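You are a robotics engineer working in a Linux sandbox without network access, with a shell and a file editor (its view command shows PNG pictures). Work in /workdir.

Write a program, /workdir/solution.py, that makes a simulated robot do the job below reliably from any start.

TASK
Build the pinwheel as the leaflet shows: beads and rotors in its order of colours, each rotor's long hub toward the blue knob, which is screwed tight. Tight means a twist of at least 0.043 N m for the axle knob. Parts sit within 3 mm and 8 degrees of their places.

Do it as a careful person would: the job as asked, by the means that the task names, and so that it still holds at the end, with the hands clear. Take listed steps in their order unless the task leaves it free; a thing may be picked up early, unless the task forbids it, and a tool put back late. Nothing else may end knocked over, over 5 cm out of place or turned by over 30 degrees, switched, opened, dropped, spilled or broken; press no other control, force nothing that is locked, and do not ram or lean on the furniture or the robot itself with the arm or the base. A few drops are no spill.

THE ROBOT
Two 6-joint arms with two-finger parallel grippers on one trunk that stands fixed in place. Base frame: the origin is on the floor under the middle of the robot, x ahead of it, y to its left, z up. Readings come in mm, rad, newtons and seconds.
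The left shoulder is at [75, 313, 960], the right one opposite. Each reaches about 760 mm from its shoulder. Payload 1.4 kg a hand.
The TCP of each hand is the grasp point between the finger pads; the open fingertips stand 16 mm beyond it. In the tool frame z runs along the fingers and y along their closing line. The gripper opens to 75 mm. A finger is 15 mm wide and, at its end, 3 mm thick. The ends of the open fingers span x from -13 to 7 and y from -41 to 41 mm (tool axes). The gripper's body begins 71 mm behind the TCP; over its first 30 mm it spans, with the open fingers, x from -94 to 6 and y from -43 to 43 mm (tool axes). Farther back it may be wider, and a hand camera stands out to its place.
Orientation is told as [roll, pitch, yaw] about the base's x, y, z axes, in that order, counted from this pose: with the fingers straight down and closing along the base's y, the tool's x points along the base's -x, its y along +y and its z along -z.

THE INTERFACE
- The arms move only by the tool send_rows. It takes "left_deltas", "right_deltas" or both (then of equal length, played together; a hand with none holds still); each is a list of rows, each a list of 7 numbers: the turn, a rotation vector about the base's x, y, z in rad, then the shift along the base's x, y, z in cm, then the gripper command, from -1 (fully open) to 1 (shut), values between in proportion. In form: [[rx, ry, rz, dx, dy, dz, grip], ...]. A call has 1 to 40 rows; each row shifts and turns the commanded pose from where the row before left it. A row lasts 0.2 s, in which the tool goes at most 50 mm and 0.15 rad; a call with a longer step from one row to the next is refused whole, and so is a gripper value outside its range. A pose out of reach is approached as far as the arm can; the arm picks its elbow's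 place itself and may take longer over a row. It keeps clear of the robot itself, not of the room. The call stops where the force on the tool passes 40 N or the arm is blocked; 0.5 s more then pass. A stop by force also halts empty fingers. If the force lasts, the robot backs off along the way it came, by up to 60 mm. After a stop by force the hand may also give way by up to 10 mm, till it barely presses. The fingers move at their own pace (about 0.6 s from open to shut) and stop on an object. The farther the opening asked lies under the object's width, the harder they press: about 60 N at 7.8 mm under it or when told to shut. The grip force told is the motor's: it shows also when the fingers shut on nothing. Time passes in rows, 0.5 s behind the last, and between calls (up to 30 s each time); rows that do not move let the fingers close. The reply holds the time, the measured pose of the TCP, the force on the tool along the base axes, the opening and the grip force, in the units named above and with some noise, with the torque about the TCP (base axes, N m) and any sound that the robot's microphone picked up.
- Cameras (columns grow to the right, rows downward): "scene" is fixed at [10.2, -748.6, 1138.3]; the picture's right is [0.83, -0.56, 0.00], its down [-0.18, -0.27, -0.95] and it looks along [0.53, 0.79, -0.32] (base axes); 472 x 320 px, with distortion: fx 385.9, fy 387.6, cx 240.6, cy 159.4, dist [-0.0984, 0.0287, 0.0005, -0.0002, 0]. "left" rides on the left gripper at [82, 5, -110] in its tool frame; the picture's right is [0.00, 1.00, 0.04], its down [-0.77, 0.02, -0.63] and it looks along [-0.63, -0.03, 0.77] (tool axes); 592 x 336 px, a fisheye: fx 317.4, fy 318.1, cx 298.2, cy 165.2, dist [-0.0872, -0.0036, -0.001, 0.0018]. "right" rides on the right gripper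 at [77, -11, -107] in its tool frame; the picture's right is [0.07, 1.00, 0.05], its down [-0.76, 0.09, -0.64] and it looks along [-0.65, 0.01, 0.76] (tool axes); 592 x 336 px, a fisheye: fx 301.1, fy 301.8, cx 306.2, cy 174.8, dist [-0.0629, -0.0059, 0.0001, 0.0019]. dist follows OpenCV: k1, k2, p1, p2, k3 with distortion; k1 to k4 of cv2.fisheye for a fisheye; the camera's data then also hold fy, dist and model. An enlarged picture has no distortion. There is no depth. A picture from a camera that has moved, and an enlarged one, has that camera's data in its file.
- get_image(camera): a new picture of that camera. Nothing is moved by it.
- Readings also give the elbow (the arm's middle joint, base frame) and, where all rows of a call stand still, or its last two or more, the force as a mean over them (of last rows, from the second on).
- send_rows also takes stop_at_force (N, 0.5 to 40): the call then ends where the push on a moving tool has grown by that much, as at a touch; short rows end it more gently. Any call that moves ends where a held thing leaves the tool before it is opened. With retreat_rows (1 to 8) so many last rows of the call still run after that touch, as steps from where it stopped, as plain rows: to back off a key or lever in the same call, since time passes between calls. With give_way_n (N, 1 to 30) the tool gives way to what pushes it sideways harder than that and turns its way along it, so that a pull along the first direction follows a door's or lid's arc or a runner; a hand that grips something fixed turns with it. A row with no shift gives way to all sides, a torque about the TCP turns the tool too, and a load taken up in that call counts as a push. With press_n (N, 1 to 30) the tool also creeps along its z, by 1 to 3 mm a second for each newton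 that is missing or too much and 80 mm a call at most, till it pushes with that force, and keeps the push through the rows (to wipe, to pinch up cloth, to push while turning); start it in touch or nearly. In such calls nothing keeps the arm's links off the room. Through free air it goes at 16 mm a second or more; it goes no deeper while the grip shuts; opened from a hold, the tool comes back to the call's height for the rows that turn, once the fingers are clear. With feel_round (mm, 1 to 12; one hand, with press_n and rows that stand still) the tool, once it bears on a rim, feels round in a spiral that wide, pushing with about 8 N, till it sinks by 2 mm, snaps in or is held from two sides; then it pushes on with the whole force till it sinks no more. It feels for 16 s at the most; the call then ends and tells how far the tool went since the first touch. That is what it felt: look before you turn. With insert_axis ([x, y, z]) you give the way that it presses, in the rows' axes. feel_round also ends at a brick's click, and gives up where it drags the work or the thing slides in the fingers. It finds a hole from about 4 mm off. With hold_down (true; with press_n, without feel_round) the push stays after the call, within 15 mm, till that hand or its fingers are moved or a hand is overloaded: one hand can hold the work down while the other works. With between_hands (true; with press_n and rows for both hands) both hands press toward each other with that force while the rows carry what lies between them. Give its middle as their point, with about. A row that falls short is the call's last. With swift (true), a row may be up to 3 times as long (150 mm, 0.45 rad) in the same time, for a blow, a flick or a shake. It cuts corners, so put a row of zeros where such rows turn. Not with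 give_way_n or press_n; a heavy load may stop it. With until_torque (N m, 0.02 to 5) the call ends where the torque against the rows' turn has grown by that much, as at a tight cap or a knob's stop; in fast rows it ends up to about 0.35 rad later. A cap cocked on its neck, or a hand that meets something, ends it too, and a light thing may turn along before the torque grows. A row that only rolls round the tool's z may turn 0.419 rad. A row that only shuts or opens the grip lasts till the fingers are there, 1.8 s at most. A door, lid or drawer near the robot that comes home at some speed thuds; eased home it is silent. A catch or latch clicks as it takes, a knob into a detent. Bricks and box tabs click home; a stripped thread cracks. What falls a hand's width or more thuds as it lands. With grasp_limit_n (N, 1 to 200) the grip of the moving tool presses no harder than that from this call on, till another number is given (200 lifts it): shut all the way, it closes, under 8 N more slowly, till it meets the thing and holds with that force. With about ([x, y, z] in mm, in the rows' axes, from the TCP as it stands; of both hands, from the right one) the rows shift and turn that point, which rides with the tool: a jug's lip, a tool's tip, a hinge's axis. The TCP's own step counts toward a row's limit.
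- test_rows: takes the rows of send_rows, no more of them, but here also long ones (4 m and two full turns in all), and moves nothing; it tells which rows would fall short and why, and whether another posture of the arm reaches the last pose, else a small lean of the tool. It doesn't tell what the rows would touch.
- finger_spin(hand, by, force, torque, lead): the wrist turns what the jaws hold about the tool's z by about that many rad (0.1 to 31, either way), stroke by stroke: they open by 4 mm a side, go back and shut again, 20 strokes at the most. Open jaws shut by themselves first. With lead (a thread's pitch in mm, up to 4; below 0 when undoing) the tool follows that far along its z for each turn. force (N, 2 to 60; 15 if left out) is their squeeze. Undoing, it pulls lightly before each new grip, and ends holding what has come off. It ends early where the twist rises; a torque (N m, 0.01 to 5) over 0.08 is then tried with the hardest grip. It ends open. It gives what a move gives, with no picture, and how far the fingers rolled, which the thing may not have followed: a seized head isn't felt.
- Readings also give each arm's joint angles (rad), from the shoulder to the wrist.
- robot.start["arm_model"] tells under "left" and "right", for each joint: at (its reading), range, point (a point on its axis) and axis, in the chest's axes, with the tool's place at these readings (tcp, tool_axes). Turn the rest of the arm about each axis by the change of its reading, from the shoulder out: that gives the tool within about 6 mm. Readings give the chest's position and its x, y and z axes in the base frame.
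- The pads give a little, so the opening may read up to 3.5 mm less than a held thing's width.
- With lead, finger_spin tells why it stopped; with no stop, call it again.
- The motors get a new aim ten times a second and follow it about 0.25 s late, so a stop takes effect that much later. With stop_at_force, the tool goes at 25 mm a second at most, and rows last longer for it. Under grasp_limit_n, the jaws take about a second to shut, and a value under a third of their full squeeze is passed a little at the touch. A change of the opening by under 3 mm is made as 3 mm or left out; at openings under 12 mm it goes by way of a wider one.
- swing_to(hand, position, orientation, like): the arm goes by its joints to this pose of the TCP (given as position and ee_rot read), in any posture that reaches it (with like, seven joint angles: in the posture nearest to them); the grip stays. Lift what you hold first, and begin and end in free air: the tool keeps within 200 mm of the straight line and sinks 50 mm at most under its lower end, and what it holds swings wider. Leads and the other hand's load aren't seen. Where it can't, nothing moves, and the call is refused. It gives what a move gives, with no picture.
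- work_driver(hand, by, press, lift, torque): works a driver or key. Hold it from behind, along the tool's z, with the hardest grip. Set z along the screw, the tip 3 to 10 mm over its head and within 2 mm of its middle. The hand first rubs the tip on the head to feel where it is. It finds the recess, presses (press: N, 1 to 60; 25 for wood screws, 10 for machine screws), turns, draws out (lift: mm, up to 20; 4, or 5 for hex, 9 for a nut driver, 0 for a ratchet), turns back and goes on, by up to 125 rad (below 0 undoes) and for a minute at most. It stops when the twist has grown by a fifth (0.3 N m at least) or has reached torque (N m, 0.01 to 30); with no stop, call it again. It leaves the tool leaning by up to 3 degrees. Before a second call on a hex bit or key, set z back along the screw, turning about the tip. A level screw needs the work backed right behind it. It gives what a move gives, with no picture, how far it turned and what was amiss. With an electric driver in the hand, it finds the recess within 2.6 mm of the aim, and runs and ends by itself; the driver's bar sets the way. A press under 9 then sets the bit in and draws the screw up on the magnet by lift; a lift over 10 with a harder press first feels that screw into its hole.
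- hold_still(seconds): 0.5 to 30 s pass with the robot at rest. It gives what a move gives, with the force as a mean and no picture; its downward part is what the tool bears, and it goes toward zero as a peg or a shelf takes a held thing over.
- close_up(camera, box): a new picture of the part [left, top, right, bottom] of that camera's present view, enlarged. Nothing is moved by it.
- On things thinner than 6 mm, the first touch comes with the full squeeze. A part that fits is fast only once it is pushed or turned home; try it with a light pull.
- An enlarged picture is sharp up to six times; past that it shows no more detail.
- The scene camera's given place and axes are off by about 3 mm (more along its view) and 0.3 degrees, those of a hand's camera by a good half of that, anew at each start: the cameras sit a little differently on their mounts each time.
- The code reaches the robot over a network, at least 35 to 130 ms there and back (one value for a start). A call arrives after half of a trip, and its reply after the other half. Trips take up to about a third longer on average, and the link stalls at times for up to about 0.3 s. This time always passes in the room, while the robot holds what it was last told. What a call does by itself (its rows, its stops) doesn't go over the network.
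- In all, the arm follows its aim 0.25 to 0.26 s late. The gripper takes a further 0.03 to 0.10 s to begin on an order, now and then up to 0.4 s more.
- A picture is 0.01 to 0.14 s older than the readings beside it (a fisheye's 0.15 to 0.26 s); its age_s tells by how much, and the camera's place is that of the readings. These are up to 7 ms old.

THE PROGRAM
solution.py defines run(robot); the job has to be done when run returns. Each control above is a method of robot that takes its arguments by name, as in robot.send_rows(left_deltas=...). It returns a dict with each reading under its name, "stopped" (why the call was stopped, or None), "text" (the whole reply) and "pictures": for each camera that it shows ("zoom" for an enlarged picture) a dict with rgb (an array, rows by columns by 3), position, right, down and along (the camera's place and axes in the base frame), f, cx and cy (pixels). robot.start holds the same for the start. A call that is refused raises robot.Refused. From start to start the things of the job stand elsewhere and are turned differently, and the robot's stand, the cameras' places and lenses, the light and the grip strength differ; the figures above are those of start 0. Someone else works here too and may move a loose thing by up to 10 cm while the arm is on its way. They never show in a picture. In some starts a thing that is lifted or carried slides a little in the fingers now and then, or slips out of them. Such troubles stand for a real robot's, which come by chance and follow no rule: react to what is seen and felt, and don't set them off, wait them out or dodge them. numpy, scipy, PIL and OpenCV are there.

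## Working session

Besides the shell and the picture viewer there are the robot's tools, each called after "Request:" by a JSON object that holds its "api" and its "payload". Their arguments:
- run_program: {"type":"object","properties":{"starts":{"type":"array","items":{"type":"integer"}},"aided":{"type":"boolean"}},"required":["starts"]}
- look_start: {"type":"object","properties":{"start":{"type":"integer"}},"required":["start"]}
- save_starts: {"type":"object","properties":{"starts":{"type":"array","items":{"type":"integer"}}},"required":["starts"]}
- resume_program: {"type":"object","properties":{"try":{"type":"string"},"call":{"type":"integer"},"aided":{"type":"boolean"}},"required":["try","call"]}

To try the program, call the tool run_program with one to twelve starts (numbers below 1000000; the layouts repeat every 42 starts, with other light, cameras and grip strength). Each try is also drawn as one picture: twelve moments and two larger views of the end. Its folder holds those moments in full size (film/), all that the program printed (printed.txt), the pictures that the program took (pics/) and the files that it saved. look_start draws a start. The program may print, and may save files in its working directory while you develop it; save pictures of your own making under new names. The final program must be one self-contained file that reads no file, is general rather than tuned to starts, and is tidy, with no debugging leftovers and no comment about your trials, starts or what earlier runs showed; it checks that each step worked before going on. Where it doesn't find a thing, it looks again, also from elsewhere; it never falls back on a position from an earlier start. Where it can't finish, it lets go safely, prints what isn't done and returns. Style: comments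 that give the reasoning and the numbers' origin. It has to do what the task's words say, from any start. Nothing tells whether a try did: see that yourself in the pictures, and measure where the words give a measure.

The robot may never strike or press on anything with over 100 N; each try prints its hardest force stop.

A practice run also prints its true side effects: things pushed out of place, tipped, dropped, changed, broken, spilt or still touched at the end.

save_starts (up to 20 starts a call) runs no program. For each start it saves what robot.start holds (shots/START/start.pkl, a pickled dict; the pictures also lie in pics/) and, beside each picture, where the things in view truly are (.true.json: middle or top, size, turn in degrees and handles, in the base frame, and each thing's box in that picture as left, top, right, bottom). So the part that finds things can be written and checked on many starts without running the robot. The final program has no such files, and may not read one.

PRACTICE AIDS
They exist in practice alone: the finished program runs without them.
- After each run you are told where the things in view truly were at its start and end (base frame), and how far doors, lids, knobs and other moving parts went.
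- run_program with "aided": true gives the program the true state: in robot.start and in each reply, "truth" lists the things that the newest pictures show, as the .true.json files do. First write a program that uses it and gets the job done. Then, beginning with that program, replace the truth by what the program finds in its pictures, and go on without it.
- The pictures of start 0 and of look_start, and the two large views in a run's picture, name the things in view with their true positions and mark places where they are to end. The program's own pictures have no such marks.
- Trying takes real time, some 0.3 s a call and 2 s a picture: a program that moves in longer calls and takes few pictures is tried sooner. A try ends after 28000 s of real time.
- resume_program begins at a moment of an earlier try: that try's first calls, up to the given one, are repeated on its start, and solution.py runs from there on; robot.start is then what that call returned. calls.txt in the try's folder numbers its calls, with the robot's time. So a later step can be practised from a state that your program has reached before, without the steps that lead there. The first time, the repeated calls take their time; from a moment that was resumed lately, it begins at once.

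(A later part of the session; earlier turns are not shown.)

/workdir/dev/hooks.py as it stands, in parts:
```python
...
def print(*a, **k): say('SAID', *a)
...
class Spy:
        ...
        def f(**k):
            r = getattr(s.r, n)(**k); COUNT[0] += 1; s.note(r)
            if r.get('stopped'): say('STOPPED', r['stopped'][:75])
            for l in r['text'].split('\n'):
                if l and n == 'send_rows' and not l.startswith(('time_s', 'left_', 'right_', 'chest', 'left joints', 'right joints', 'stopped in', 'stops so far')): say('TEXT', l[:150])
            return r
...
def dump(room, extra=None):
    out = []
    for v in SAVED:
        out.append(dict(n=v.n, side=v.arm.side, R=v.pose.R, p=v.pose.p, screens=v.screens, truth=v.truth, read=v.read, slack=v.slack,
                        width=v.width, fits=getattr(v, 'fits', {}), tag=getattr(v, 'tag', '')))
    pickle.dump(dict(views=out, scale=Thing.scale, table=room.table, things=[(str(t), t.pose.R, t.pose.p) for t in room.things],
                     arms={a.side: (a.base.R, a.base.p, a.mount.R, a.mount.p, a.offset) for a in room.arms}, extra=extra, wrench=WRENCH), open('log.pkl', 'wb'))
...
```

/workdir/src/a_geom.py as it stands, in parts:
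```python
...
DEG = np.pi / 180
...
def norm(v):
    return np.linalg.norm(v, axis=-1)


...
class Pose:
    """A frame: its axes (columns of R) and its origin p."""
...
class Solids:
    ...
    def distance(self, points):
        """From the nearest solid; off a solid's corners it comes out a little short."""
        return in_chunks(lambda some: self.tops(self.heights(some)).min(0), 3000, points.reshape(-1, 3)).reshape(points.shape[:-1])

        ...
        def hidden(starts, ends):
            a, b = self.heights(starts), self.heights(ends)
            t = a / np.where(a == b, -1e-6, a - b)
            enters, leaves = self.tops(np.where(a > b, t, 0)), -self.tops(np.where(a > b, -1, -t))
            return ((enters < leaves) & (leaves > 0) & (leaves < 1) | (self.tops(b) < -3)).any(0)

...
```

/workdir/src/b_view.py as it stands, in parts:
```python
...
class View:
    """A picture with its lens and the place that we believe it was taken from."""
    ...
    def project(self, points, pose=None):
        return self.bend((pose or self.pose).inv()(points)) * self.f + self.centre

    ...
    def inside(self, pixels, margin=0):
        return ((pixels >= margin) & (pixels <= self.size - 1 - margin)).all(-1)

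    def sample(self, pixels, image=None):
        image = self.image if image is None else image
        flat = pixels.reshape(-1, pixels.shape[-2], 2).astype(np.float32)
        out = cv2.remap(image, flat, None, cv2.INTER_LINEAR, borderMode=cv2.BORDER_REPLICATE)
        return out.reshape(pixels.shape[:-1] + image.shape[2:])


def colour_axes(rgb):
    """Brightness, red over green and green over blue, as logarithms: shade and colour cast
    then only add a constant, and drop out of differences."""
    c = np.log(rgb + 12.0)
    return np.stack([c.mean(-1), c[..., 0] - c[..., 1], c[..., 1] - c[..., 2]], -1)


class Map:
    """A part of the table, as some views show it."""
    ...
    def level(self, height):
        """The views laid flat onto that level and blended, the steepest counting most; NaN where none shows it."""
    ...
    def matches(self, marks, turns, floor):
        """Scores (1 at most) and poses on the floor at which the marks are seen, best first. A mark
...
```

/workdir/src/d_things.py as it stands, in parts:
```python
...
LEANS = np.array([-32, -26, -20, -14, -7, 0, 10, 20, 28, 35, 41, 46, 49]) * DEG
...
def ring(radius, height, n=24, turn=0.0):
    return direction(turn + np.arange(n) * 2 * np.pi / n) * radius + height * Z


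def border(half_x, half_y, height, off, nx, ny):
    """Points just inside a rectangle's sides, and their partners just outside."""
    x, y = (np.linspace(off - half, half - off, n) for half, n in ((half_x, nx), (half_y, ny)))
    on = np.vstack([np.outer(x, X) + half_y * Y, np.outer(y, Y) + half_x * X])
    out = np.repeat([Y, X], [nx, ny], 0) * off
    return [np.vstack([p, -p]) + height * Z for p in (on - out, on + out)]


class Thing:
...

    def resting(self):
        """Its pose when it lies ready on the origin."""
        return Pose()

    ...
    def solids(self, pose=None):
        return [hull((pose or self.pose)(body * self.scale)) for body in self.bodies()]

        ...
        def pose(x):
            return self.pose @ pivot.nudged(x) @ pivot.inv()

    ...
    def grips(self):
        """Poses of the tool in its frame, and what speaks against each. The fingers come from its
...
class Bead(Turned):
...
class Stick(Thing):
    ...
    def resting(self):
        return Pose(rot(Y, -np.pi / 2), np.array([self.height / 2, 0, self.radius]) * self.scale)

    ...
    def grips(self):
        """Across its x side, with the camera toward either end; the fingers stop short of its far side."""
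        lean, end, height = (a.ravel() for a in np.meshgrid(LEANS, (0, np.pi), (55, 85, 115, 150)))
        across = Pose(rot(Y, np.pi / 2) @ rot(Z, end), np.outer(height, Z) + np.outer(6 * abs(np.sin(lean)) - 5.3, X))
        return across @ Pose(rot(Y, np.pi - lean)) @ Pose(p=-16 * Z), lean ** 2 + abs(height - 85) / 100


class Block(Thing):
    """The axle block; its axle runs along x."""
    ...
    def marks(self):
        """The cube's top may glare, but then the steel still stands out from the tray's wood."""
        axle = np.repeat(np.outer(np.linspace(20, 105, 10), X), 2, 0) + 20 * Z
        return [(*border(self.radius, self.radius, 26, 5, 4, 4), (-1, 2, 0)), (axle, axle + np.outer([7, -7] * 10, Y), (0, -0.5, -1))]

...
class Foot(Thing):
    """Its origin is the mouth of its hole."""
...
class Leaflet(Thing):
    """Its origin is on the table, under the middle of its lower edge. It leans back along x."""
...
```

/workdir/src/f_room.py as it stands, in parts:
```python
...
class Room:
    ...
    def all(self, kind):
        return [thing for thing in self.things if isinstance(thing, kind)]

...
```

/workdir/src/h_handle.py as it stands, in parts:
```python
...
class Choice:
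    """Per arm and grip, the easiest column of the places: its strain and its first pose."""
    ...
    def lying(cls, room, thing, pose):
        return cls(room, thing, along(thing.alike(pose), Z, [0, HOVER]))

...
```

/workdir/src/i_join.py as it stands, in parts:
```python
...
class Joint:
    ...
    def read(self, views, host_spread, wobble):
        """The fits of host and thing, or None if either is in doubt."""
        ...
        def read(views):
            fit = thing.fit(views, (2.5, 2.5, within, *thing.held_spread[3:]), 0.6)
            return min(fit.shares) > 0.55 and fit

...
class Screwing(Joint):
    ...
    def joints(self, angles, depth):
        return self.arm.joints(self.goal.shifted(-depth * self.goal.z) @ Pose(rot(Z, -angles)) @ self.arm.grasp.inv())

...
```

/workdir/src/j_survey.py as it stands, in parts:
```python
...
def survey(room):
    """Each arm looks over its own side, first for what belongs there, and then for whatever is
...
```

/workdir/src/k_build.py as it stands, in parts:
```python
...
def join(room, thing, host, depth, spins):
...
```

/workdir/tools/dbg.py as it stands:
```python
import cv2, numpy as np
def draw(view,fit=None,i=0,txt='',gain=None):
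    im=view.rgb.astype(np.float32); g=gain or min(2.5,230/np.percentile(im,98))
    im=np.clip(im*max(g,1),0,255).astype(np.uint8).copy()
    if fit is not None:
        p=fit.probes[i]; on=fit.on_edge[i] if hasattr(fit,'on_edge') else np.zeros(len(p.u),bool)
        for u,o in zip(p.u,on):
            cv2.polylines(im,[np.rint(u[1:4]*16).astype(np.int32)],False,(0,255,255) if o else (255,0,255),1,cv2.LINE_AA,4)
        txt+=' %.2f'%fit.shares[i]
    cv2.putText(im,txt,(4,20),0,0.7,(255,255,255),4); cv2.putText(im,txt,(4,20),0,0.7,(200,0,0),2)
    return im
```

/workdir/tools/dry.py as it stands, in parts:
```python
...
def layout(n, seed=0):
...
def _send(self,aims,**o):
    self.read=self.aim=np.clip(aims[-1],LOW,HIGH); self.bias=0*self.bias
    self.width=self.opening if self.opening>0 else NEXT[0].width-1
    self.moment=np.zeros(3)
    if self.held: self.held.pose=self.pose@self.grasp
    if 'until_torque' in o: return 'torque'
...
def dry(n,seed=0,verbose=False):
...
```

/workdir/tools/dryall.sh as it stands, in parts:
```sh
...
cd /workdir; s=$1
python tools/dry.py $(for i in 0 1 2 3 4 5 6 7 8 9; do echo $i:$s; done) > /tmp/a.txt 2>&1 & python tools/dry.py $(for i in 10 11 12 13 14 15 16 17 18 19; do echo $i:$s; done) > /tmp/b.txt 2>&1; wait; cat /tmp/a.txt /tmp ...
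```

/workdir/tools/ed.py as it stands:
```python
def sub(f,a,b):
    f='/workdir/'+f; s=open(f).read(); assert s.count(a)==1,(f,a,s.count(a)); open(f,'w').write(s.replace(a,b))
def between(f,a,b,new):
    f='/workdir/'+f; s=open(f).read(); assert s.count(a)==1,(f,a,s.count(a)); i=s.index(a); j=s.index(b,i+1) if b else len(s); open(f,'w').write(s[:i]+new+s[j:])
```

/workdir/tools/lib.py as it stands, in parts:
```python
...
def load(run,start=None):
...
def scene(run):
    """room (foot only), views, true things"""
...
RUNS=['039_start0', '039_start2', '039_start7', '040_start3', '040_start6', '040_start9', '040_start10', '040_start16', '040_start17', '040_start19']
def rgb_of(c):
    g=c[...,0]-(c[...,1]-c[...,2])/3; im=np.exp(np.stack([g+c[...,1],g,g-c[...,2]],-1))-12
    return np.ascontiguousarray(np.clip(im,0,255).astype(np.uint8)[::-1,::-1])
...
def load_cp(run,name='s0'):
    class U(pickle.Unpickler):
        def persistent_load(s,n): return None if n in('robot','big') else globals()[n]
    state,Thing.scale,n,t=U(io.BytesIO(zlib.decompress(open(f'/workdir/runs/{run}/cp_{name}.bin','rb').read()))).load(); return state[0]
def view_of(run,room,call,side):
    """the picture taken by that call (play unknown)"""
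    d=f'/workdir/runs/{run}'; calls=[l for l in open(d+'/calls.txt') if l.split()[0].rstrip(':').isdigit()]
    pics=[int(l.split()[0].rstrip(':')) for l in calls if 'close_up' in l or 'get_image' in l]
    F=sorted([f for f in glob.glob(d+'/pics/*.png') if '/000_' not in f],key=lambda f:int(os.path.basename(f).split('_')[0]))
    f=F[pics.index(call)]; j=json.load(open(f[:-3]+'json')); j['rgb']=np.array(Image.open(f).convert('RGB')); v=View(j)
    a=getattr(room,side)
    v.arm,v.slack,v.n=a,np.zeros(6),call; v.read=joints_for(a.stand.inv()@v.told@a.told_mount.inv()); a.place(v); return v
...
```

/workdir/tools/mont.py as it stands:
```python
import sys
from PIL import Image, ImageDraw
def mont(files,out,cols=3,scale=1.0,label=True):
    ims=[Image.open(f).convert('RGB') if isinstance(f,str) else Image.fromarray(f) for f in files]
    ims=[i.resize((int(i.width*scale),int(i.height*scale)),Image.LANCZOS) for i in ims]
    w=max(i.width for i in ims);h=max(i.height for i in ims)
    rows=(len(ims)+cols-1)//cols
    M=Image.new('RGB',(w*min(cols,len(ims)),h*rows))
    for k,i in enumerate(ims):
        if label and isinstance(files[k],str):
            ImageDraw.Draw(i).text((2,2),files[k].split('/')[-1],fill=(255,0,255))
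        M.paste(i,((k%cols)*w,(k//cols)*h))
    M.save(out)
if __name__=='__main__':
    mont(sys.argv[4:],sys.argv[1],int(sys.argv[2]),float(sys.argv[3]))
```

View /tmp/m.png

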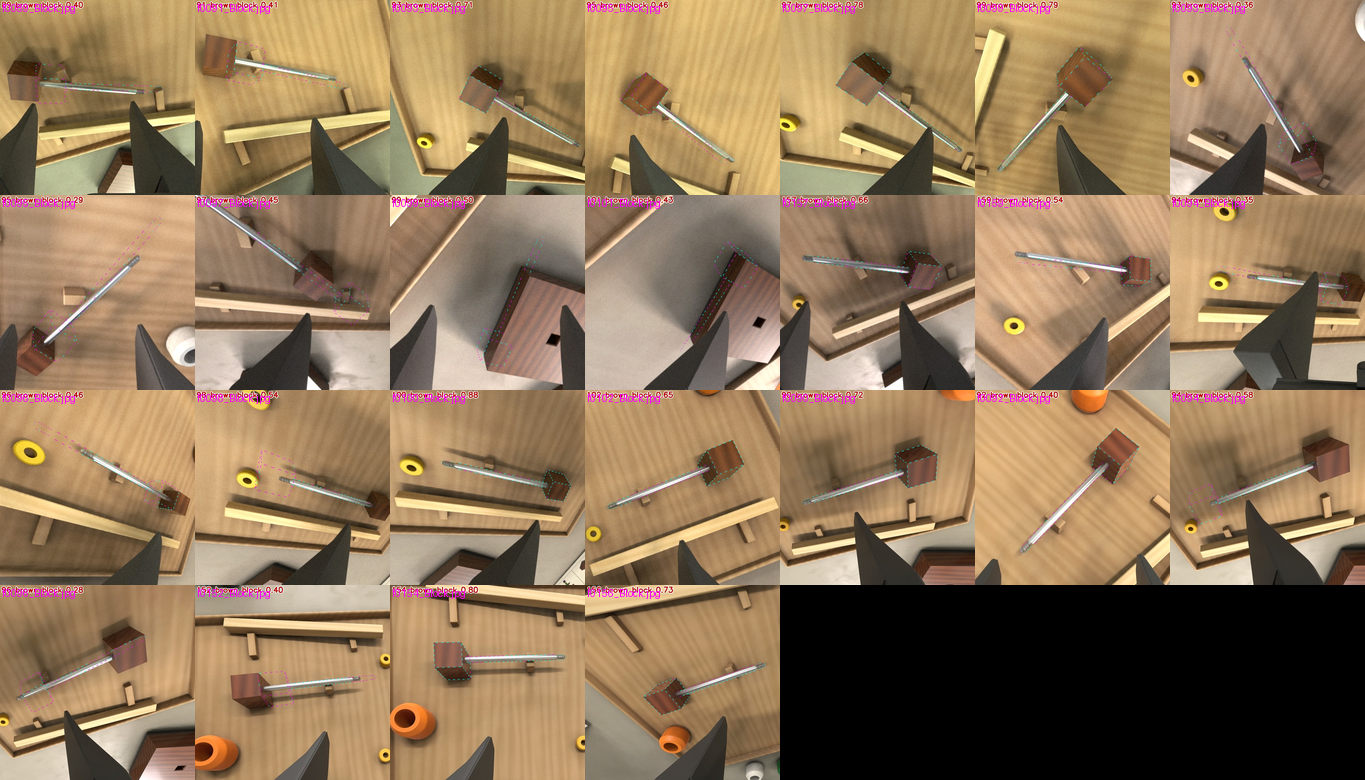

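```bash
cd /workdir && cat > /tmp/prep.py <<'E'
exec(open('/workdir/tools/lib.py').read())
out=[]
def keep(run,room,V,T):
    for side in ('left','right'):
        W=[v for v in V if v.arm.side==side]
        if len(W)<3: continue
        out.append(dict(run=run,side=side,scale=Thing.scale,table=room.table,foot=(room.things[0].pose.R,room.things[0].pose.p),
          views=[dict(rgb=v.rgb,f=v.f,centre=v.centre,lens=v.lens,dist=v.dist,R=v.pose.R,p=v.pose.p,screens=v.screens,n=v.n) for v in W],
          things=[(type(t).__name__,t.colour,t.pose.R,t.pose.p,getattr(t,'span',None)) for t in T]))
        print(run,side,[v.n for v in W],len(T))
for run in RUNS:
    room,V,T=scene(run); W=[v for v in V if v.lens=='fisheye' and v.n>30]
    keep(run,room,W,T)
for s in (1,2,3,5,8,10,12):
    run=f'042_start{s}'
    try: room=load_cp(run)
    except Exception as e: print(run,e); continue
    calls=[l.split() for l in open(f'/workdir/runs/{run}/calls.txt') if l[0].isdigit()]
    g=[int(c[0]) for c in calls if c[-1]=='get_image' and int(c[0])>45]
    groups=np.split(g,np.flatnonzero(np.diff(g)>4)+1)
    V=[view_of(run,room,c,side) for grp,side in zip(groups,('left','right')) for c in grp]
    keep(run,room,V,room.things[1:])
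pickle.dump(out,open('/workdir/survey.pkl','wb'))
E
OMP_NUM_THREADS=1 python /tmp/prep.py; grep -v " ok " /tmp/dry2.txt | cut -c1-300; cat dev/aid.py | head -30
```

```text
039_start0 left [60, 62, 64, 66, 68, 70, 72, 74] 14
039_start0 right [80, 82, 84, 86, 88, 90, 92, 94] 14
039_start2 left [59, 61, 63, 65, 67, 69, 71, 73] 14
039_start2 right [79, 81, 83, 85, 87, 89, 91, 93] 14
039_start7 left [64, 66, 68, 70, 72, 74, 76, 78] 14
039_start7 right [81, 83, 85, 87, 89, 91, 93, 95] 14
040_start3 left [60, 62, 64, 66, 68, 70, 72] 14
040_start3 right [78, 80, 82, 84, 86, 88, 90] 14
040_start6 left [57, 59, 61, 63, 65, 67, 69] 14
040_start6 right [75, 77, 79, 81, 83, 85, 87] 14
040_start9 left [60, 62, 64, 66, 68, 70, 72] 14
040_start9 right [77, 79, 81, 83, 85, 87, 89] 14
040_start10 left [60, 62, 64, 66, 68, 70] 14
040_start10 right [75, 77, 79, 81, 83, 85, 87] 14
040_start16 left [63, 65, 67, 69, 71, 73, 75] 14
040_start16 right [80, 82, 84, 86, 88, 90, 92] 14
040_start17 left [60, 62, 64, 66, 68, 70, 72] 14
040_start17 right [77, 79, 81, 83, 85, 87, 89] 14
040_start19 left [59, 61, 63, 65, 67, 69, 71] 14
040_start19 right [76, 78, 80, 82, 84, 86, 88] 14
042_start1 left [np.int64(63), np.int64(65), np.int64(67), np.int64(69), np.int64(71), np.int64(73), np.int64(75)] 14
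042_start1 right [np.int64(106), np.int64(108), np.int64(110), np.int64(112), np.int64(114), np.int64(116), np.int64(118)] 14
042_start2 left [np.int64(59), np.int64(61), np.int64(63), np.int64(65), np.int64(67), np.int64(69), np.int64(71)] 14
042_start2 right [np.int64(110), np.int64(112), np.int64(114), np.int64(116), np.int64(118), np.int64(120), np.int64(122)] 14
042_start3 left [np.int64(63), np.int64(65), np.int64(67), np.int64(69), np.int64(71), np.int64(73), np.int64(75)] 14
042_start3 right [np.int64(112), np.int64(114), np.int64(116), np.int64(118), np.int64(120), np.int64(122), np.int64(124)] 14
042_start5 left [np.int64(64), np.int64(66), np.int64(68), np.int64(70), np.int64(72), np.int64(74), np.int64(76)] 14
042_start5 right [np.int64(113), np.int64(115), np.int64(117), np.int64(119), np.int64(121), np.int64(123), np.int64(125)] 14
042_start8 left [np.int64(60), np.int64(62), np.int64(64), np.int64(66), np.int64(68), np.int64(70), np.int64(72)] 14
042_start8 right [np.int64(107), np.int64(109), np.int64(111), np.int64(113), np.int64(115), np.int64(117), np.int64(119)] 14
042_start10 left [np.int64(64), np.int64(66), np.int64(68), np.int64(70), np.int64(72), np.int64(74), np.int64(76)] 14
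042_start10 right [np.int64(107), np.int64(109), np.int64(111), np.int64(113), np.int64(115), np.int64(117), np.int64(119)] 14
042_start12 left [np.int64(63), np.int64(65), np.int64(67), np.int64(69), np.int64(71), np.int64(73), np.int64(75)] 14
042_start12 right [np.int64(106), np.int64(108), np.int64(110), np.int64(112), np.int64(114), np.int64(116), np.int64(118)] 14
def truth_things(room, foot, T=None):
    """things from the truth, moved into the calibrated frame (roughly)"""
    T = T or TRUTH['all']; f = [t for t in T if t['name'] == 'pinwheel foot'][0]
    F = Pose(rot(Z, f['yaw'] * DEG), [*f['centre'][:2], f['foot_top_z'][1]])
    M = foot.pose @ squared_with(F, foot.pose).inv(); out = []
    for t in T:
        if 'yaw' not in t: continue
        P = M @ Pose(rot(Z, t['yaw'] * DEG), [*t['centre'][:2], t['foot_top_z'][0]]); n = t['name']; o = None
        if n == 'large bead': o = Bead(P)
        if n == 'axle spacer': o = Spacer(P)
        if n == 'axle knob': o = Knob(P)
        if n == 'pinwheel rotor':
            s = t['size'][0]; o = Rotor(P, 'green' if s < 90 else 'white' if s < 120 else 'orange'); o.span = s / 2
        if n == 'square stick':
            P = M @ Pose(rot(Z, t['yaw'] * DEG) @ rot(X, t['tilt'] * DEG), t['centre']); o = Stick(P.shifted(-P.z * Stick.height * Thing.scale / 2))
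        if n == 'axle block':
            P = P @ Pose(rot(Z, -np.pi / 2)); o = Block(P.shifted(-P.x * 51.3 * Thing.scale))
        if 'tray' in n: o = (StickTray if 'stick' in n else Tray)(P @ Pose(rot(Z, np.pi / 2))); o.span = t['size'][0] / 2
        if 'leaflet' in n: o = Leaflet(P @ Pose(rot(Z, np.pi / 2), (0, -96.5, 0)))
        if o: out.append(o)
    return out
class Box(Thing):
    def bodies(self):
        a, b, h = self.size
        if 'tray' in self.name:
            return [corners((-a/2, -b/2, 0), (a/2, b/2, 5)) / self.scale] + [corners((a/2 - 7, -a/2, 0), (a/2, a/2, h)) @ rot(Z, k * np.pi / 2) / self.scale for k in range(4)]
        return [np.array([(x, y, z) for x in (-210, 210) for y, z in ((-97, 0), (97, 0), (30, 265), (45, 265))]) / self.scale]
def gather():
    seen = {}
    for T in [TRUTH['start']] + [v.truth for v in SAVED]:grep: /tmp/dry2.txt: No such file or directory
```

```bash
cd /workdir && ps aux | grep dry.py | head -3 | cut -c1-150; cut -c1-200 /tmp/a.txt /tmp/b.txt | tail -12; cat > tools/rank.py <<'E'
exec(open('/workdir/tools/lib.py').read())
DATA=pickle.load(open('/workdir/survey.pkl','rb'))
def mk(e):
    v=View.__new__(View); v.__dict__.update(e); v.image=v.rgb.astype(np.float32); v.size=np.array(v.rgb.shape[1::-1]); v.pose=Pose(e['R'],e['p']); return v
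def flat_of(d):
    if 'flat' not in d:
        x,y,_=d['foot'][1]; out=y+(620 if d['side']=='left' else -620)
        d['flat']=Map([mk(e) for e in d['views']],(170,min(y,out)),(x+310,max(y,out)),2)
    return d['flat']
def rank(kind,colour=None,side='left',near=7):
    R=[]
    for d in DATA:
        if d['side']!=side: continue
        Thing.scale=d['scale']; t=kind(Pose(),colour); flat=flat_of(d)
        true=[Pose(R_,p) for k,c,R_,p,s in d['things'] if k==kind.__name__ and c in (t.colour,None)]
        foot=Solids(Foot(Pose(*d['foot'])).solids()+[s for k,c,R_,p,_ in d['things'] if k=='Leaflet' for s in Leaflet(Pose(R_,p)).solids()])
        found=[f for f in flat.matches(t.marks(),t.turns,d['table']+t.raised) if foot.distance(f[1].p+10*Z)>0]
        hit=[any(norm((p.p-q.p)[:2])<near and (kind is not Block or p.x@q.x>0.99) for q in true) for s,p in found]
        good=max([s for (s,p),h in zip(found,hit) if h],default=0); bad=max([s for (s,p),h in zip(found,hit) if not h],default=0)
        R.append('%s:%s %.2f/%.2f'%(d['run'][1:3]+'_'+d['run'][9:],hit.index(True) if any(hit) else '-',good,bad))
    print(kind.__name__,colour,' | '.join(R),flush=True)
E
cat > /tmp/r.py <<'E'
exec(open('/workdir/tools/rank.py').read())
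rank(Block)
def marks(self,inner=7,outer=24,h=24,cue=(-1,2,0),n=24):
    axle = np.repeat(np.outer(np.linspace(20, 105, 10), X), 2, 0) + 20 * Z
    return [(ring(inner,h,n),ring(outer,h,n),cue), (axle, axle + np.outer([7, -7] * 10, Y), (0, -0.5, -1))]
import functools
for k in (dict(),dict(cue=(-1,1,-1)),dict(cue=(-1,0.5,-0.5)),dict(cue=(-1,0,0))):
    Block.marks=functools.partialmethod(marks,**k); print(k); rank(Block)
rank(Bead,'white')
E
OMP_NUM_THREADS=1 python /tmp/r.py
```

```text
agent     7997  0.0  0.0   4320  2696 ?        S    23:46   0:00 grep dry.py
3 2 [542. -77.] FAIL the blue knob isn't home 22s |sti r3.0 |bea l3.3 |bea l3.2 |bea l3.2 |blo -122° l1.6 r2.5 |spa r3.3 |rot r2.0 |rot r1.7 |rot r1.7 |spa r3.4 |kno r2.3 arc -25 115
4 2 [508.  48.] FAIL the blue knob isn't home 23s |sti l1.6 |bea l1.9 |bea l2.0 |bea l1.9 |blo -100° l1.1 r3.6 |spa l1.4 r2.3 |rot r1.9 |rot r1.7 |rot r1.8 |spa r4.7 |kno r3.4 arc -14 105
5 2 [542. -29.] FAIL no grip suits the blue knob 21s |sti r2.7 |bea l2.3 |bea l2.4 |bea l2.4 |blo -89° l1.0 r5.5 |spa r3.1 |rot r2.0 |rot r1.9 |rot r1.9 |spa r3.5 |kno
6 2 [ 563. -102.] FAIL the blue knob isn't home 27s |sti r2.9 |bea l3.9 |bea l4.4 |bea l4.1 |blo -139° r3.5 |spa r3.9 |rot r1.8 |rot r2.4 |rot r1.8 |spa r3.7 |kno r2.8 arc -5 115
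10 2 [509. -19.] FAIL the blue knob isn't home 28s |sti l1.8 |bea l2.3 |bea l2.3 |bea l2.3 |blo -93° l1.0 r3.5 |spa l1.5 r2.4 |rot r2.0 |rot r2.0 |rot r1.9 |spa r5.2 |kno r3.2 arc -5 95
11 2 [477. -82.] FAIL the blue knob isn't home 47s |sti l2.1 |bea l5.2 |bea l2.4 |bea r1.9 |blo 116° l0.9 l2.3 |spa l2.5 |rot r1.2 l1.9 |rot r0.8 l2.1 |rot r0.9 l2.0 |spa l3.0 |kno r1.1 l2.1 arc -14 1
12 2 [ 455. -100.] FAIL the blue knob isn't home 31s |sti r1.6 |bea l2.4 |bea l2.3 |bea l2.4 |blo -162° l1.2 r1.8 |spa l3.1 |rot r2.4 |rot r2.4 |rot r2.3 |spa l4.4 |kno r1.4 r2.4 arc 0 115
13 2 [498. -18.] FAIL the blue knob isn't home 27s |sti l2.7 |bea l2.3 |bea l2.3 |bea l2.0 |blo -137° l1.0 r1.9 |spa l1.2 r2.4 |rot r1.9 |rot r1.8 |rot r1.8 |spa l1.7 r3.1 |kno r1.6 r2.1 arc -50 100
NOWAY ['join', 'thread', 'make_way', 'go'] right [ 75.  43.  85.  74. -67. -88.] [-17.   0.  86.  74.   0.   0.] [18. 66.] other [-48.  35.  71.  46.   3.  -4.]
no clear way for the right arm; starting that step afresh
14 2 [400. -62.] FAIL the blue knob isn't home 28s |sti l1.6 |bea l2.0 l1.8 |bea l1.9 |bea l2.0 |blo -142° l1.3 r1.7 |spa l1.3 r3.1 |rot r2.5 |rot r2.2 |rot r2.1 |spa r4.8 |kno r2.5 arc -55 100
15 2 [ 529. -139.] FAIL the blue knob isn't home 26s |sti l1.4 r1.5 |bea l4.3 |bea l1.0 r1.9 |bea r4.4 |blo -164° r2.4 |spa r3.4 |rot r3.4 |rot r2.5 |rot r2.3 |spa l4.7 |kno r1.5 r2.3 arc -10 115
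Block None 39_0:0 0.70/0.47 | 39_2:0 0.49/0.48 | 39_7:- 0.00/0.47 | 40_3:0 0.70/0.46 | 40_6:0 0.59/0.48 | 40_9:0 0.63/0.47 | 40_10:0 0.50/0.44 | 40_16:0 0.51/0.43 | 40_17:- 0.00/0.56 | 40_19:0 0.67/0.60 | 42_1:0 0.54/0.46 | 42_2:- 0.00/0.50 | 42_3:- 0.00/0.47 | 42_5:3 0.39/0.43 | 42_8:0 0.58/0.43 | 42_10:0 0.66/0.42 | 42_12:0 0.56/0.40
{}
Block None 39_0:0 0.71/0.54 | 39_2:1 0.51/0.59 | 39_7:- 0.00/0.51 | 40_3:0 0.71/0.52 | 40_6:0 0.70/0.54 | 40_9:0 0.69/0.55 | 40_10:0 0.57/0.52 | 40_16:0 0.55/0.48 | 40_17:0 0.61/0.55 | 40_19:0 0.71/0.53 | 42_1:0 0.61/0.52 | 42_2:- 0.00/0.56 | 42_3:3 0.50/0.52 | 42_5:- 0.00/0.50 | 42_8:0 0.66/0.53 | 42_10:0 0.70/0.52 | 42_12:- 0.00/0.63
{'cue': (-1, 1, -1)}
Block None 39_0:0 0.71/0.50 | 39_2:0 0.58/0.49 | 39_7:0 0.48/0.46 | 40_3:0 0.69/0.49 | 40_6:0 0.71/0.52 | 40_9:0 0.68/0.48 | 40_10:0 0.59/0.47 | 40_16:0 0.58/0.48 | 40_17:0 0.65/0.51 | 40_19:0 0.71/0.48 | 42_1:0 0.67/0.51 | 42_2:0 0.59/0.47 | 42_3:2 0.51/0.54 | 42_5:- 0.00/0.49 | 42_8:0 0.67/0.48 | 42_10:0 0.68/0.49 | 42_12:- 0.00/0.57
{'cue': (-1, 0.5, -0.5)}
Block None 39_0:0 0.70/0.53 | 39_2:0 0.56/0.53 | 39_7:- 0.00/0.50 | 40_3:0 0.69/0.52 | 40_6:0 0.72/0.55 | 40_9:0 0.68/0.52 | 40_10:0 0.59/0.51 | 40_16:0 0.58/0.51 | 40_17:0 0.63/0.54 | 40_19:0 0.73/0.51 | 42_1:0 0.66/0.53 | 42_2:1 0.57/0.62 | 42_3:- 0.00/0.56 | 42_5:- 0.00/0.52 | 42_8:0 0.66/0.50 | 42_10:0 0.70/0.52 | 42_12:- 0.00/0.58
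{'cue': (-1, 0, 0)}
Block None 39_0:0 0.62/0.58 | 39_2:- 0.00/0.55 | 39_7:- 0.00/0.55 | 40_3:0 0.64/0.53 | 40_6:- 0.00/0.69 | 40_9:0 0.61/0.54 | 40_10:1 0.54/0.54 | 40_16:0 0.54/0.52 | 40_17:- 0.00/0.58 | 40_19:0 0.73/0.55 | 42_1:0 0.57/0.56 | 42_2:- 0.00/0.64 | 42_3:- 0.00/0.56 | 42_5:- 0.00/0.54 | 42_8:- 0.00/0.63 | 42_10:0 0.69/0.54 | 42_12:- 0.00/0.56
Bead white 39_0:0 0.82/0.59 | 39_2:0 0.83/0.53 | 39_7:0 0.77/0.57 | 40_3:0 0.83/0.49 | 40_6:0 0.76/0.61 | 40_9:0 0.83/0.46 | 40_10:0 0.77/0.46 | 40_16:0 0.84/0.48 | 40_17:0 0.83/0.63 | 40_19:0 0.80/0.51 | 42_1:0 0.73/0.45 | 42_2:0 0.79/0.43 | 42_3:0 0.81/0.53 | 42_5:0 0.78/0.57 | 42_8:0 0.78/0.52 | 42_10:0 0.58/0.49 | 42_12:0 0.81/0.48
```

```bash
cd /workdir && cat > /tmp/r.py <<'E'
exec(open('/workdir/tools/rank.py').read())
ims=[]
for d in DATA:
    if d['side']!='left': continue
    p=[p for k,c,R_,p,s in d['things'] if k=='Block'][0]; R=[R_ for k,c,R_,p,s in d['things'] if k=='Block'][0]; m=p+45*R[:,0]
    f=Map([mk(e) for e in d['views']],m[:2]-100,m[:2]+100,1)
    im=rgb_of(np.nan_to_num(f.level(d['table']+27))); u=(m-p)[1::-1]+100; cv2.circle(im,tuple(u.astype(int)),2,(0,255,255),-1); cv2.putText(im,d['run'],(2,12),0,0.4,(0,0,255)); ims.append(im)
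mont(ims,'/tmp/m.png',6,1.2)
E
OMP_NUM_THREADS=1 python /tmp/r.py
```

```text
(no output)
```

View /tmp/m.png

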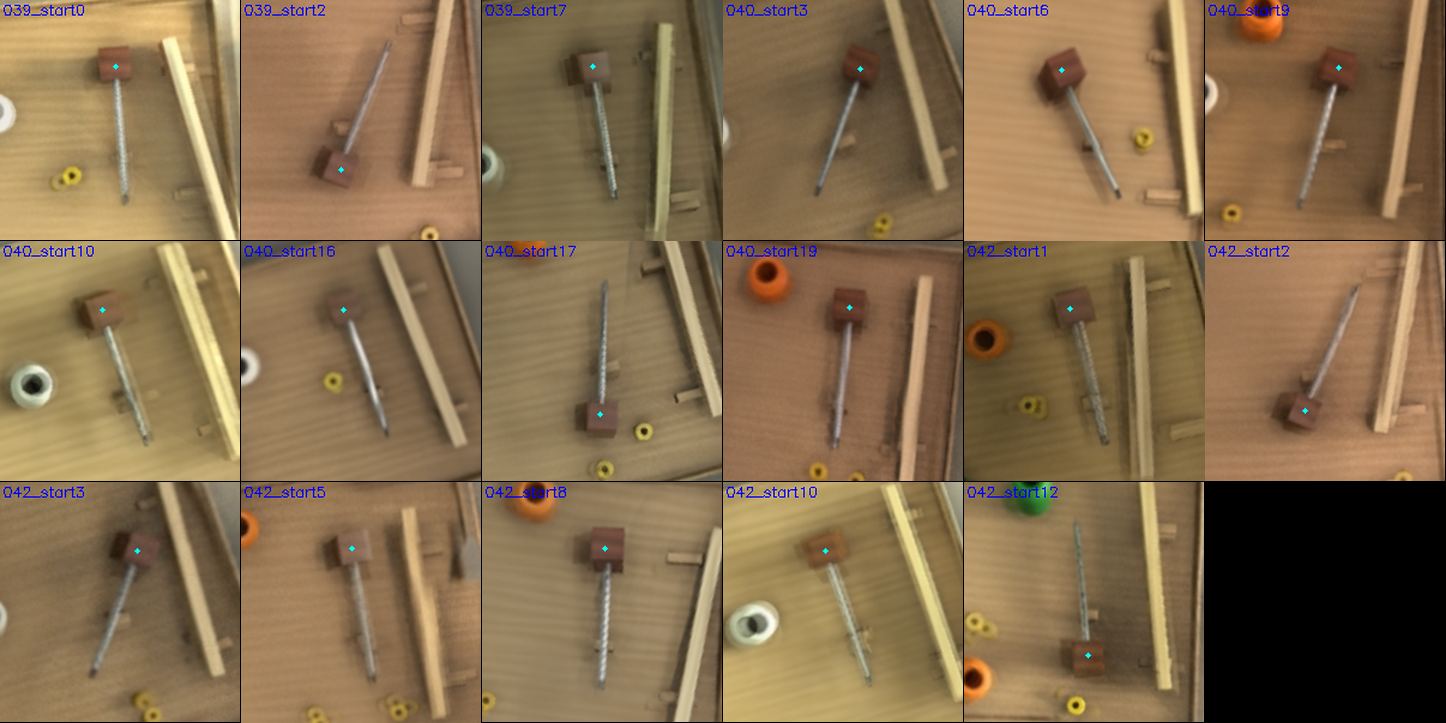

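```bash
cd /workdir && cat > /tmp/r.py <<'E'
exec(open('/workdir/tools/rank.py').read())
def marks(self,inner=7,outer=22,h=24,cue=(-0.3,1,-1),n=24,tip=6,sq=False):
    axle = np.repeat(np.outer(np.linspace(20, 110, 10), X), 2, 0) + 20 * Z
    ax=[axle, axle + np.outer([7, -7] * 10, Y)]
    if tip: ax=[np.vstack([ax[0],axle[-tip:]]),np.vstack([ax[1],axle[-tip:]+32*X])]
    return [(*(border(self.radius,self.radius,26,6,6,6) if sq else (ring(inner,h,n),ring(outer,h,n))),cue), (*ax, (0, -0.5, -1))]
import functools
for k in (dict(),dict(tip=0),dict(sq=True),dict(cue=(-0.3,1,-0.6),sq=True),dict(cue=(-0.3,1,-0.6))):
    Block.marks=functools.partialmethod(marks,**k); print(k); rank(Block,near=5)
E
OMP_NUM_THREADS=1 python /tmp/r.py
```

```text
{}
Block None 39_0:0 0.69/0.40 | 39_2:0 0.58/0.39 | 39_7:0 0.52/0.38 | 40_3:0 0.65/0.39 | 40_6:0 0.63/0.39 | 40_9:0 0.68/0.44 | 40_10:0 0.57/0.36 | 40_16:- 0.00/0.56 | 40_17:0 0.64/0.44 | 40_19:0 0.66/0.51 | 42_1:0 0.67/0.39 | 42_2:0 0.57/0.36 | 42_3:0 0.55/0.43 | 42_5:- 0.00/0.47 | 42_8:0 0.65/0.41 | 42_10:0 0.63/0.38 | 42_12:0 0.51/0.39
{'tip': 0}
Block None 39_0:0 0.69/0.45 | 39_2:0 0.57/0.36 | 39_7:0 0.51/0.41 | 40_3:0 0.65/0.39 | 40_6:0 0.64/0.43 | 40_9:0 0.67/0.40 | 40_10:0 0.55/0.36 | 40_16:- 0.00/0.55 | 40_17:0 0.63/0.47 | 40_19:0 0.65/0.47 | 42_1:0 0.66/0.43 | 42_2:0 0.56/0.38 | 42_3:0 0.54/0.43 | 42_5:- 0.00/0.44 | 42_8:0 0.64/0.37 | 42_10:0 0.62/0.37 | 42_12:- 0.00/0.50
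{'sq': True}
Block None 39_0:0 0.68/0.39 | 39_2:0 0.55/0.35 | 39_7:0 0.47/0.37 | 40_3:0 0.65/0.41 | 40_6:0 0.61/0.39 | 40_9:0 0.66/0.43 | 40_10:- 0.00/0.52 | 40_16:0 0.55/0.37 | 40_17:0 0.61/0.38 | 40_19:0 0.65/0.51 | 42_1:0 0.64/0.39 | 42_2:0 0.54/0.35 | 42_3:0 0.49/0.42 | 42_5:0 0.41/0.38 | 42_8:0 0.62/0.40 | 42_10:0 0.61/0.36 | 42_12:0 0.51/0.40
{'cue': (-0.3, 1, -0.6), 'sq': True}
Block None 39_0:0 0.69/0.40 | 39_2:0 0.52/0.38 | 39_7:- 0.00/0.43 | 40_3:0 0.67/0.44 | 40_6:0 0.61/0.44 | 40_9:0 0.67/0.43 | 40_10:- 0.00/0.49 | 40_16:0 0.55/0.39 | 40_17:0 0.59/0.40 | 40_19:0 0.66/0.49 | 42_1:0 0.64/0.40 | 42_2:0 0.51/0.35 | 42_3:0 0.46/0.44 | 42_5:- 0.00/0.40 | 42_8:0 0.61/0.41 | 42_10:0 0.64/0.38 | 42_12:0 0.54/0.40
{'cue': (-0.3, 1, -0.6)}
Block None 39_0:0 0.70/0.40 | 39_2:0 0.56/0.47 | 39_7:- 0.00/0.49 | 40_3:0 0.67/0.41 | 40_6:0 0.64/0.47 | 40_9:0 0.69/0.43 | 40_10:0 0.57/0.41 | 40_16:- 0.00/0.56 | 40_17:0 0.63/0.46 | 40_19:0 0.68/0.49 | 42_1:0 0.66/0.42 | 42_2:- 0.00/0.55 | 42_3:0 0.53/0.44 | 42_5:- 0.00/0.44 | 42_8:0 0.65/0.41 | 42_10:0 0.65/0.41 | 42_12:- 0.00/0.56
```

```bash
cd /workdir && python - <<'E'
exec(open('tools/ed.py').read())
between('src/d_things.py','''        """The cube's top may glare''','''    def resting(self):
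        """Off its fork''','''        """Even where its top glares, the cube is more purple than the tray's wood, and the steel is bluer."""
        axle = np.repeat(np.outer(np.linspace(20, 110, 10), X), 2, 0) + 20 * Z
        return [(ring(7, 24), ring(22, 24), (-0.3, 1, -1)), (axle, axle + np.outer([7, -7] * 10, Y), (0, -0.5, -1))]

''')
sub('tools/dry.py','self.moment=np.zeros(3)','self.moment=-0.2*self.pose.z')
E
cat > /tmp/r.py <<'E'
exec(open('/workdir/tools/lib.py').read())
room,V,L=load('042_start0')
print([(v.n,v.side[0]) for v in V if v.lens=='fisheye'])
for v in V:
    b=[np.round(t['centre'][:2]).tolist() for t in v.truth or [] if 'bead' in t['name']]
    if v.n in (62,64,66,68,70,72,74,78,80,82,84,86,88,90,92,142,144,146,148,150,152,154): print(v.n,b)
foot=L['things'][0][2]; x,y,_=foot; print(foot)
ims=[]
for a,b in ((60,76),(138,155),(180,195)):
    W=[v for v in V if v.lens=='fisheye' and a<v.n<b]
    f=Map(W,(170,y),(x+310,y+620),2); ims.append(rgb_of(np.nan_to_num(f.level(room.table+24))))
    t=Bead(Pose(),'white'); print([(round(float(s),2),p.p[:2].round().tolist()) for s,p in f.matches(t.marks(),t.turns,room.table+3)])
mont(ims,'/tmp/m.png',3,1.5)
E
OMP_NUM_THREADS=1 python /tmp/r.py
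```

```text
[(4, 'l'), (8, 'r'), (62, 'l'), (64, 'l'), (66, 'l'), (68, 'l'), (70, 'l'), (72, 'l'), (74, 'l'), (111, 'r'), (113, 'r'), (115, 'r'), (117, 'r'), (119, 'r'), (121, 'r'), (123, 'r'), (142, 'l'), (144, 'l'), (146, 'l'), (148, 'l'), (150, 'l'), (152, 'l'), (154, 'l'), (161, 'r'), (163, 'r'), (165, 'r'), (167, 'r'), (169, 'r'), (171, 'r'), (173, 'r'), (182, 'l'), (184, 'l'), (186, 'l'), (188, 'l'), (190, 'l'), (192, 'l'), (194, 'l'), (199, 'r'), (201, 'r'), (203, 'r'), (205, 'r'), (207, 'r'), (210, 'r'), (212, 'r')]
62 [[682.0, 378.0], [543.0, 331.0], [535.0, 425.0]]
64 [[682.0, 378.0], [543.0, 331.0], [535.0, 425.0]]
66 [[682.0, 378.0], [543.0, 331.0], [535.0, 425.0]]
68 [[682.0, 378.0], [543.0, 331.0], [535.0, 425.0]]
70 [[682.0, 378.0], [543.0, 331.0], [535.0, 425.0]]
72 [[682.0, 378.0], [543.0, 331.0], [535.0, 425.0]]
74 [[682.0, 378.0], [543.0, 331.0], [535.0, 425.0]]
78 [[682.0, 378.0], [543.0, 331.0], [535.0, 425.0]]
80 [[682.0, 378.0], [543.0, 331.0], [535.0, 425.0]]
82 [[682.0, 378.0], [543.0, 331.0], [550.0, 521.0]]
84 [[682.0, 378.0], [543.0, 331.0], [550.0, 521.0]]
86 [[682.0, 378.0], [543.0, 331.0], [550.0, 521.0]]
88 [[682.0, 378.0], [543.0, 331.0], [550.0, 521.0]]
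90 [[682.0, 378.0], [543.0, 331.0], [550.0, 521.0]]
92 [[682.0, 378.0], [543.0, 331.0], [550.0, 521.0]]
142 [[682.0, 378.0], [543.0, 331.0], [550.0, 521.0]]
144 [[682.0, 378.0], [543.0, 331.0], [550.0, 521.0]]
146 [[682.0, 378.0], [543.0, 331.0], [550.0, 521.0]]
148 [[682.0, 378.0], [543.0, 331.0], [550.0, 521.0]]
150 [[682.0, 378.0], [543.0, 331.0], [550.0, 521.0]]
152 [[682.0, 378.0], [543.0, 331.0], [550.0, 521.0]]
154 [[682.0, 378.0], [543.0, 331.0], [550.0, 521.0]]
[574.71  -6.64 779.04]
[(0.76, [542.0, 329.0]), (0.52, [248.0, 377.0]), (0.52, [566.0, 161.0]), (0.51, [586.0, 167.0]), (0.5, [280.0, 129.0]), (0.49, [286.0, 421.0]), (0.49, [552.0, 157.0]), (0.48, [840.0, 105.0])]
[(0.82, [540.0, 329.0]), (0.53, [236.0, 411.0]), (0.53, [592.0, 169.0]), (0.5, [546.0, 157.0]), (0.5, [304.0, 591.0]), (0.5, [568.0, 161.0]), (0.49, [306.0, 397.0]), (0.47, [750.0, 247.0])]
[(0.8, [542.0, 327.0]), (0.52, [586.0, 167.0]), (0.48, [612.0, 175.0]), (0.48, [280.0, 345.0]), (0.48, [562.0, 159.0]), (0.48, [548.0, 155.0]), (0.48, [292.0, 345.0]), (0.46, [294.0, 431.0])]
```

View /tmp/m.png

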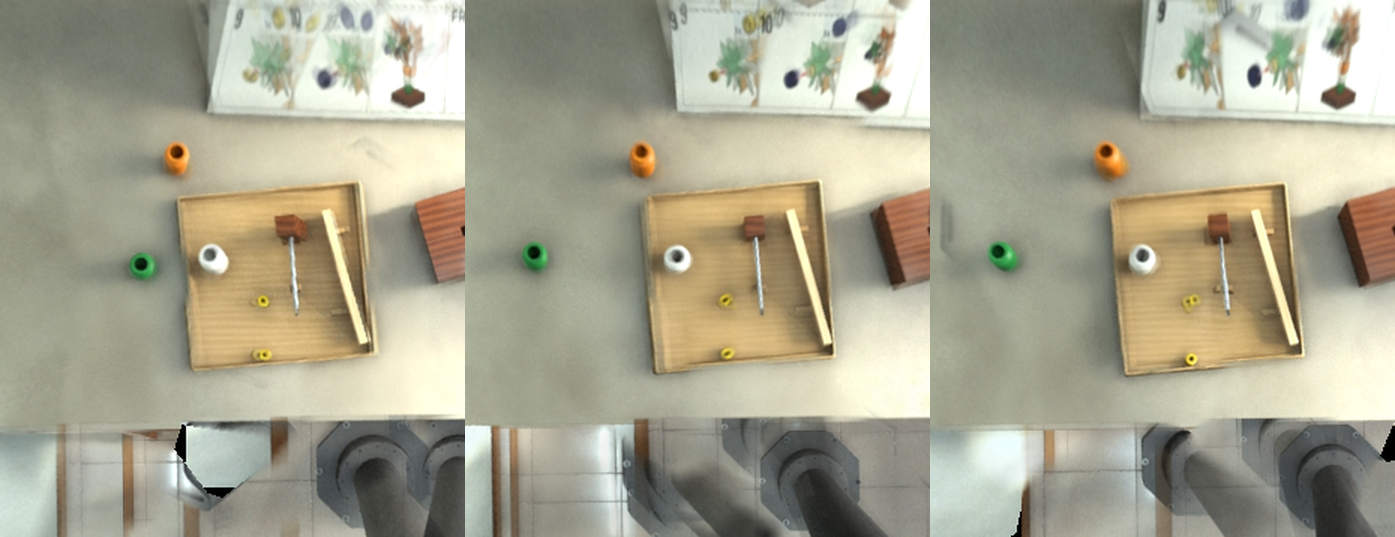

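```bash
cd /workdir && cat > /tmp/r.py <<'E'
exec(open('/workdir/tools/rank.py').read())
from collections import defaultdict
S=defaultdict(list)
for d in DATA:
    Thing.scale=d['scale']; V=[mk(e) for e in d['views']]
    for k,c,R,p,s in d['things']:
        if k not in ('Bead','Spacer','Knob','Rotor'): continue
        t=globals()[k](Pose(R,p),c); pts=t.pose(ring(0.75*t.radius,t.height)*t.scale); cs=[]
        for v in V:
            u=v.project(pts)
            if v.inside(u,5).all() and not v.hidden(pts).any() and norm(v.pose.p-p)<420: cs.append(np.median(colour_axes(v.sample(u)),0))
        if cs:
            m=np.median(cs,0)
            if k=='Bead': c='green' if m[1]<-0.4 else 'orange' if m[1]>0.35 else 'white'
            S[k,c]+=cs
for k,v in S.items(): v=np.array(v); print(k,len(v),'rg',np.percentile(v[:,1],[0,3,50,97,100]),'gb',np.percentile(v[:,2],[0,3,50,97,100]))
E
OMP_NUM_THREADS=1 python /tmp/r.py; cut -c1-60 /tmp/dry2.txt | grep -v "isn't home"
```

```text
('Bead', 'orange') 36 rg [0.29 0.32 0.48 0.66 0.66] gb [0.29 0.53 0.77 1.11 1.25]
('Bead', 'white') 44 rg [-0.07 -0.06  0.01  0.1   0.1 ] gb [0.01 0.04 0.1  0.14 0.15]
('Bead', 'green') 39 rg [-0.86 -0.85 -0.66 -0.38 -0.28] gb [0.36 0.38 0.56 0.72 0.74]
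('Spacer', 'yellow') 84 rg [0.08 0.09 0.16 0.28 0.29] gb [0.47 0.52 0.79 1.23 1.26]
('Rotor', 'orange') 51 rg [0.17 0.23 0.48 0.58 0.62] gb [0.48 0.53 0.94 1.44 1.51]
('Rotor', 'white') 40 rg [-0.06 -0.05  0.    0.07  0.08] gb [-0.04 -0.04  0.05  0.12  0.13]
('Rotor', 'green') 49 rg [-1.15 -1.07 -0.73 -0.39 -0.36] gb [0.27 0.37 0.54 0.71 0.72]
('Knob', 'blue') 22 rg [-0.16 -0.14 -0.06  0.04  0.04] gb [-0.74 -0.72 -0.6  -0.41 -0.39]
5 2 [542. -29.] FAIL no grip suits the blue knob 21s |sti r2
NOWAY ['join', 'thread', 'make_way', 'go'] right [ 75.  43. 
no clear way for the right arm; starting that step afresh
```

```bash
cd /workdir && cat > /tmp/r.py <<'E'
import sys; sys.argv=['x']
exec(open('/workdir/tools/dry.py').read())
D=[]
for n in range(20):
    room=layout(n)
    for t in room.all((Turned,Block)):
        D.append((round(min(norm((a.stand.p-t.pose.p)[:2]) for a in room.arms)),n,type(t).__name__,round(room.table)))
print(sorted(D)[::-1][:12]); print(sorted(D)[:8])
room=layout(5); knob=room.all(Knob)[0]; room.things=[room.things[0],knob]; print(room.right.stand.p,room.table)
for r in range(660,790,10):
    c=Choice.lying(room,knob,Pose(p=[room.right.stand.p[0]+r,room.right.stand.p[1],room.table])); i=c.cost[1].argmin()
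    print(r,c.cost[1].min().round(1),LEANS[i]/DEG,(room.right.joints(c.poses[1,i]@c.grips[i])/DEG).round())
E
OMP_NUM_THREADS=1 python /tmp/r.py
```

```text
[(686, 5, 'Knob', 735), (642, 6, 'Bead', 732), (627, 0, 'Bead', 745), (621, 17, 'Knob', 734), (601, 18, 'Knob', 737), (598, 10, 'Knob', 747), (596, 4, 'Bead', 743), (593, 7, 'Knob', 740), (575, 2, 'Knob', 736), (574, 4, 'Knob', 743), (566, 18, 'Bead', 737), (560, 4, 'Rotor', 743)]
[(169, 14, 'Spacer', 733), (182, 1, 'Spacer', 742), (192, 12, 'Bead', 737), (195, 10, 'Spacer', 747), (201, 15, 'Rotor', 731), (217, 1, 'Bead', 742), (218, 11, 'Bead', 737), (234, 2, 'Bead', 736)]
[  60.22 -299.98  918.9 ] 735.15
660 1.3 49.0 [ 0. 70. 58.  3.  0. -0.]
670 1.6 49.0 [ 0. 73. 52.  6.  0. -0.]
680 2.0 49.0 [ 0. 77. 44. 10.  0. -0.]
690 2.7 49.0 [ 0. 82. 34. 15.  0. -0.]
700 inf -32.0 [  0.  92.  14. 107.   0.  -0.]
710 inf -32.0 [  0.  92.  14. 107.   0.  -0.]
720 inf -32.0 [  0.  92.  14. 107.   0.  -0.]
730 inf -32.0 [  0.  92.  14. 107.   0.  -0.]
740 inf -32.0 [  0.  92.  14. 107.   0.  -0.]
750 inf -32.0 [  0.  92.  14. 107.   0.  -0.]
760 inf -32.0 [  0.  92.  14. 107.   0.  -0.]
770 inf -32.0 [  0.  92.  14. 107.   0.  -0.]
780 inf -32.0 [  0.  92.  14. 107.   0.  -0.]
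```

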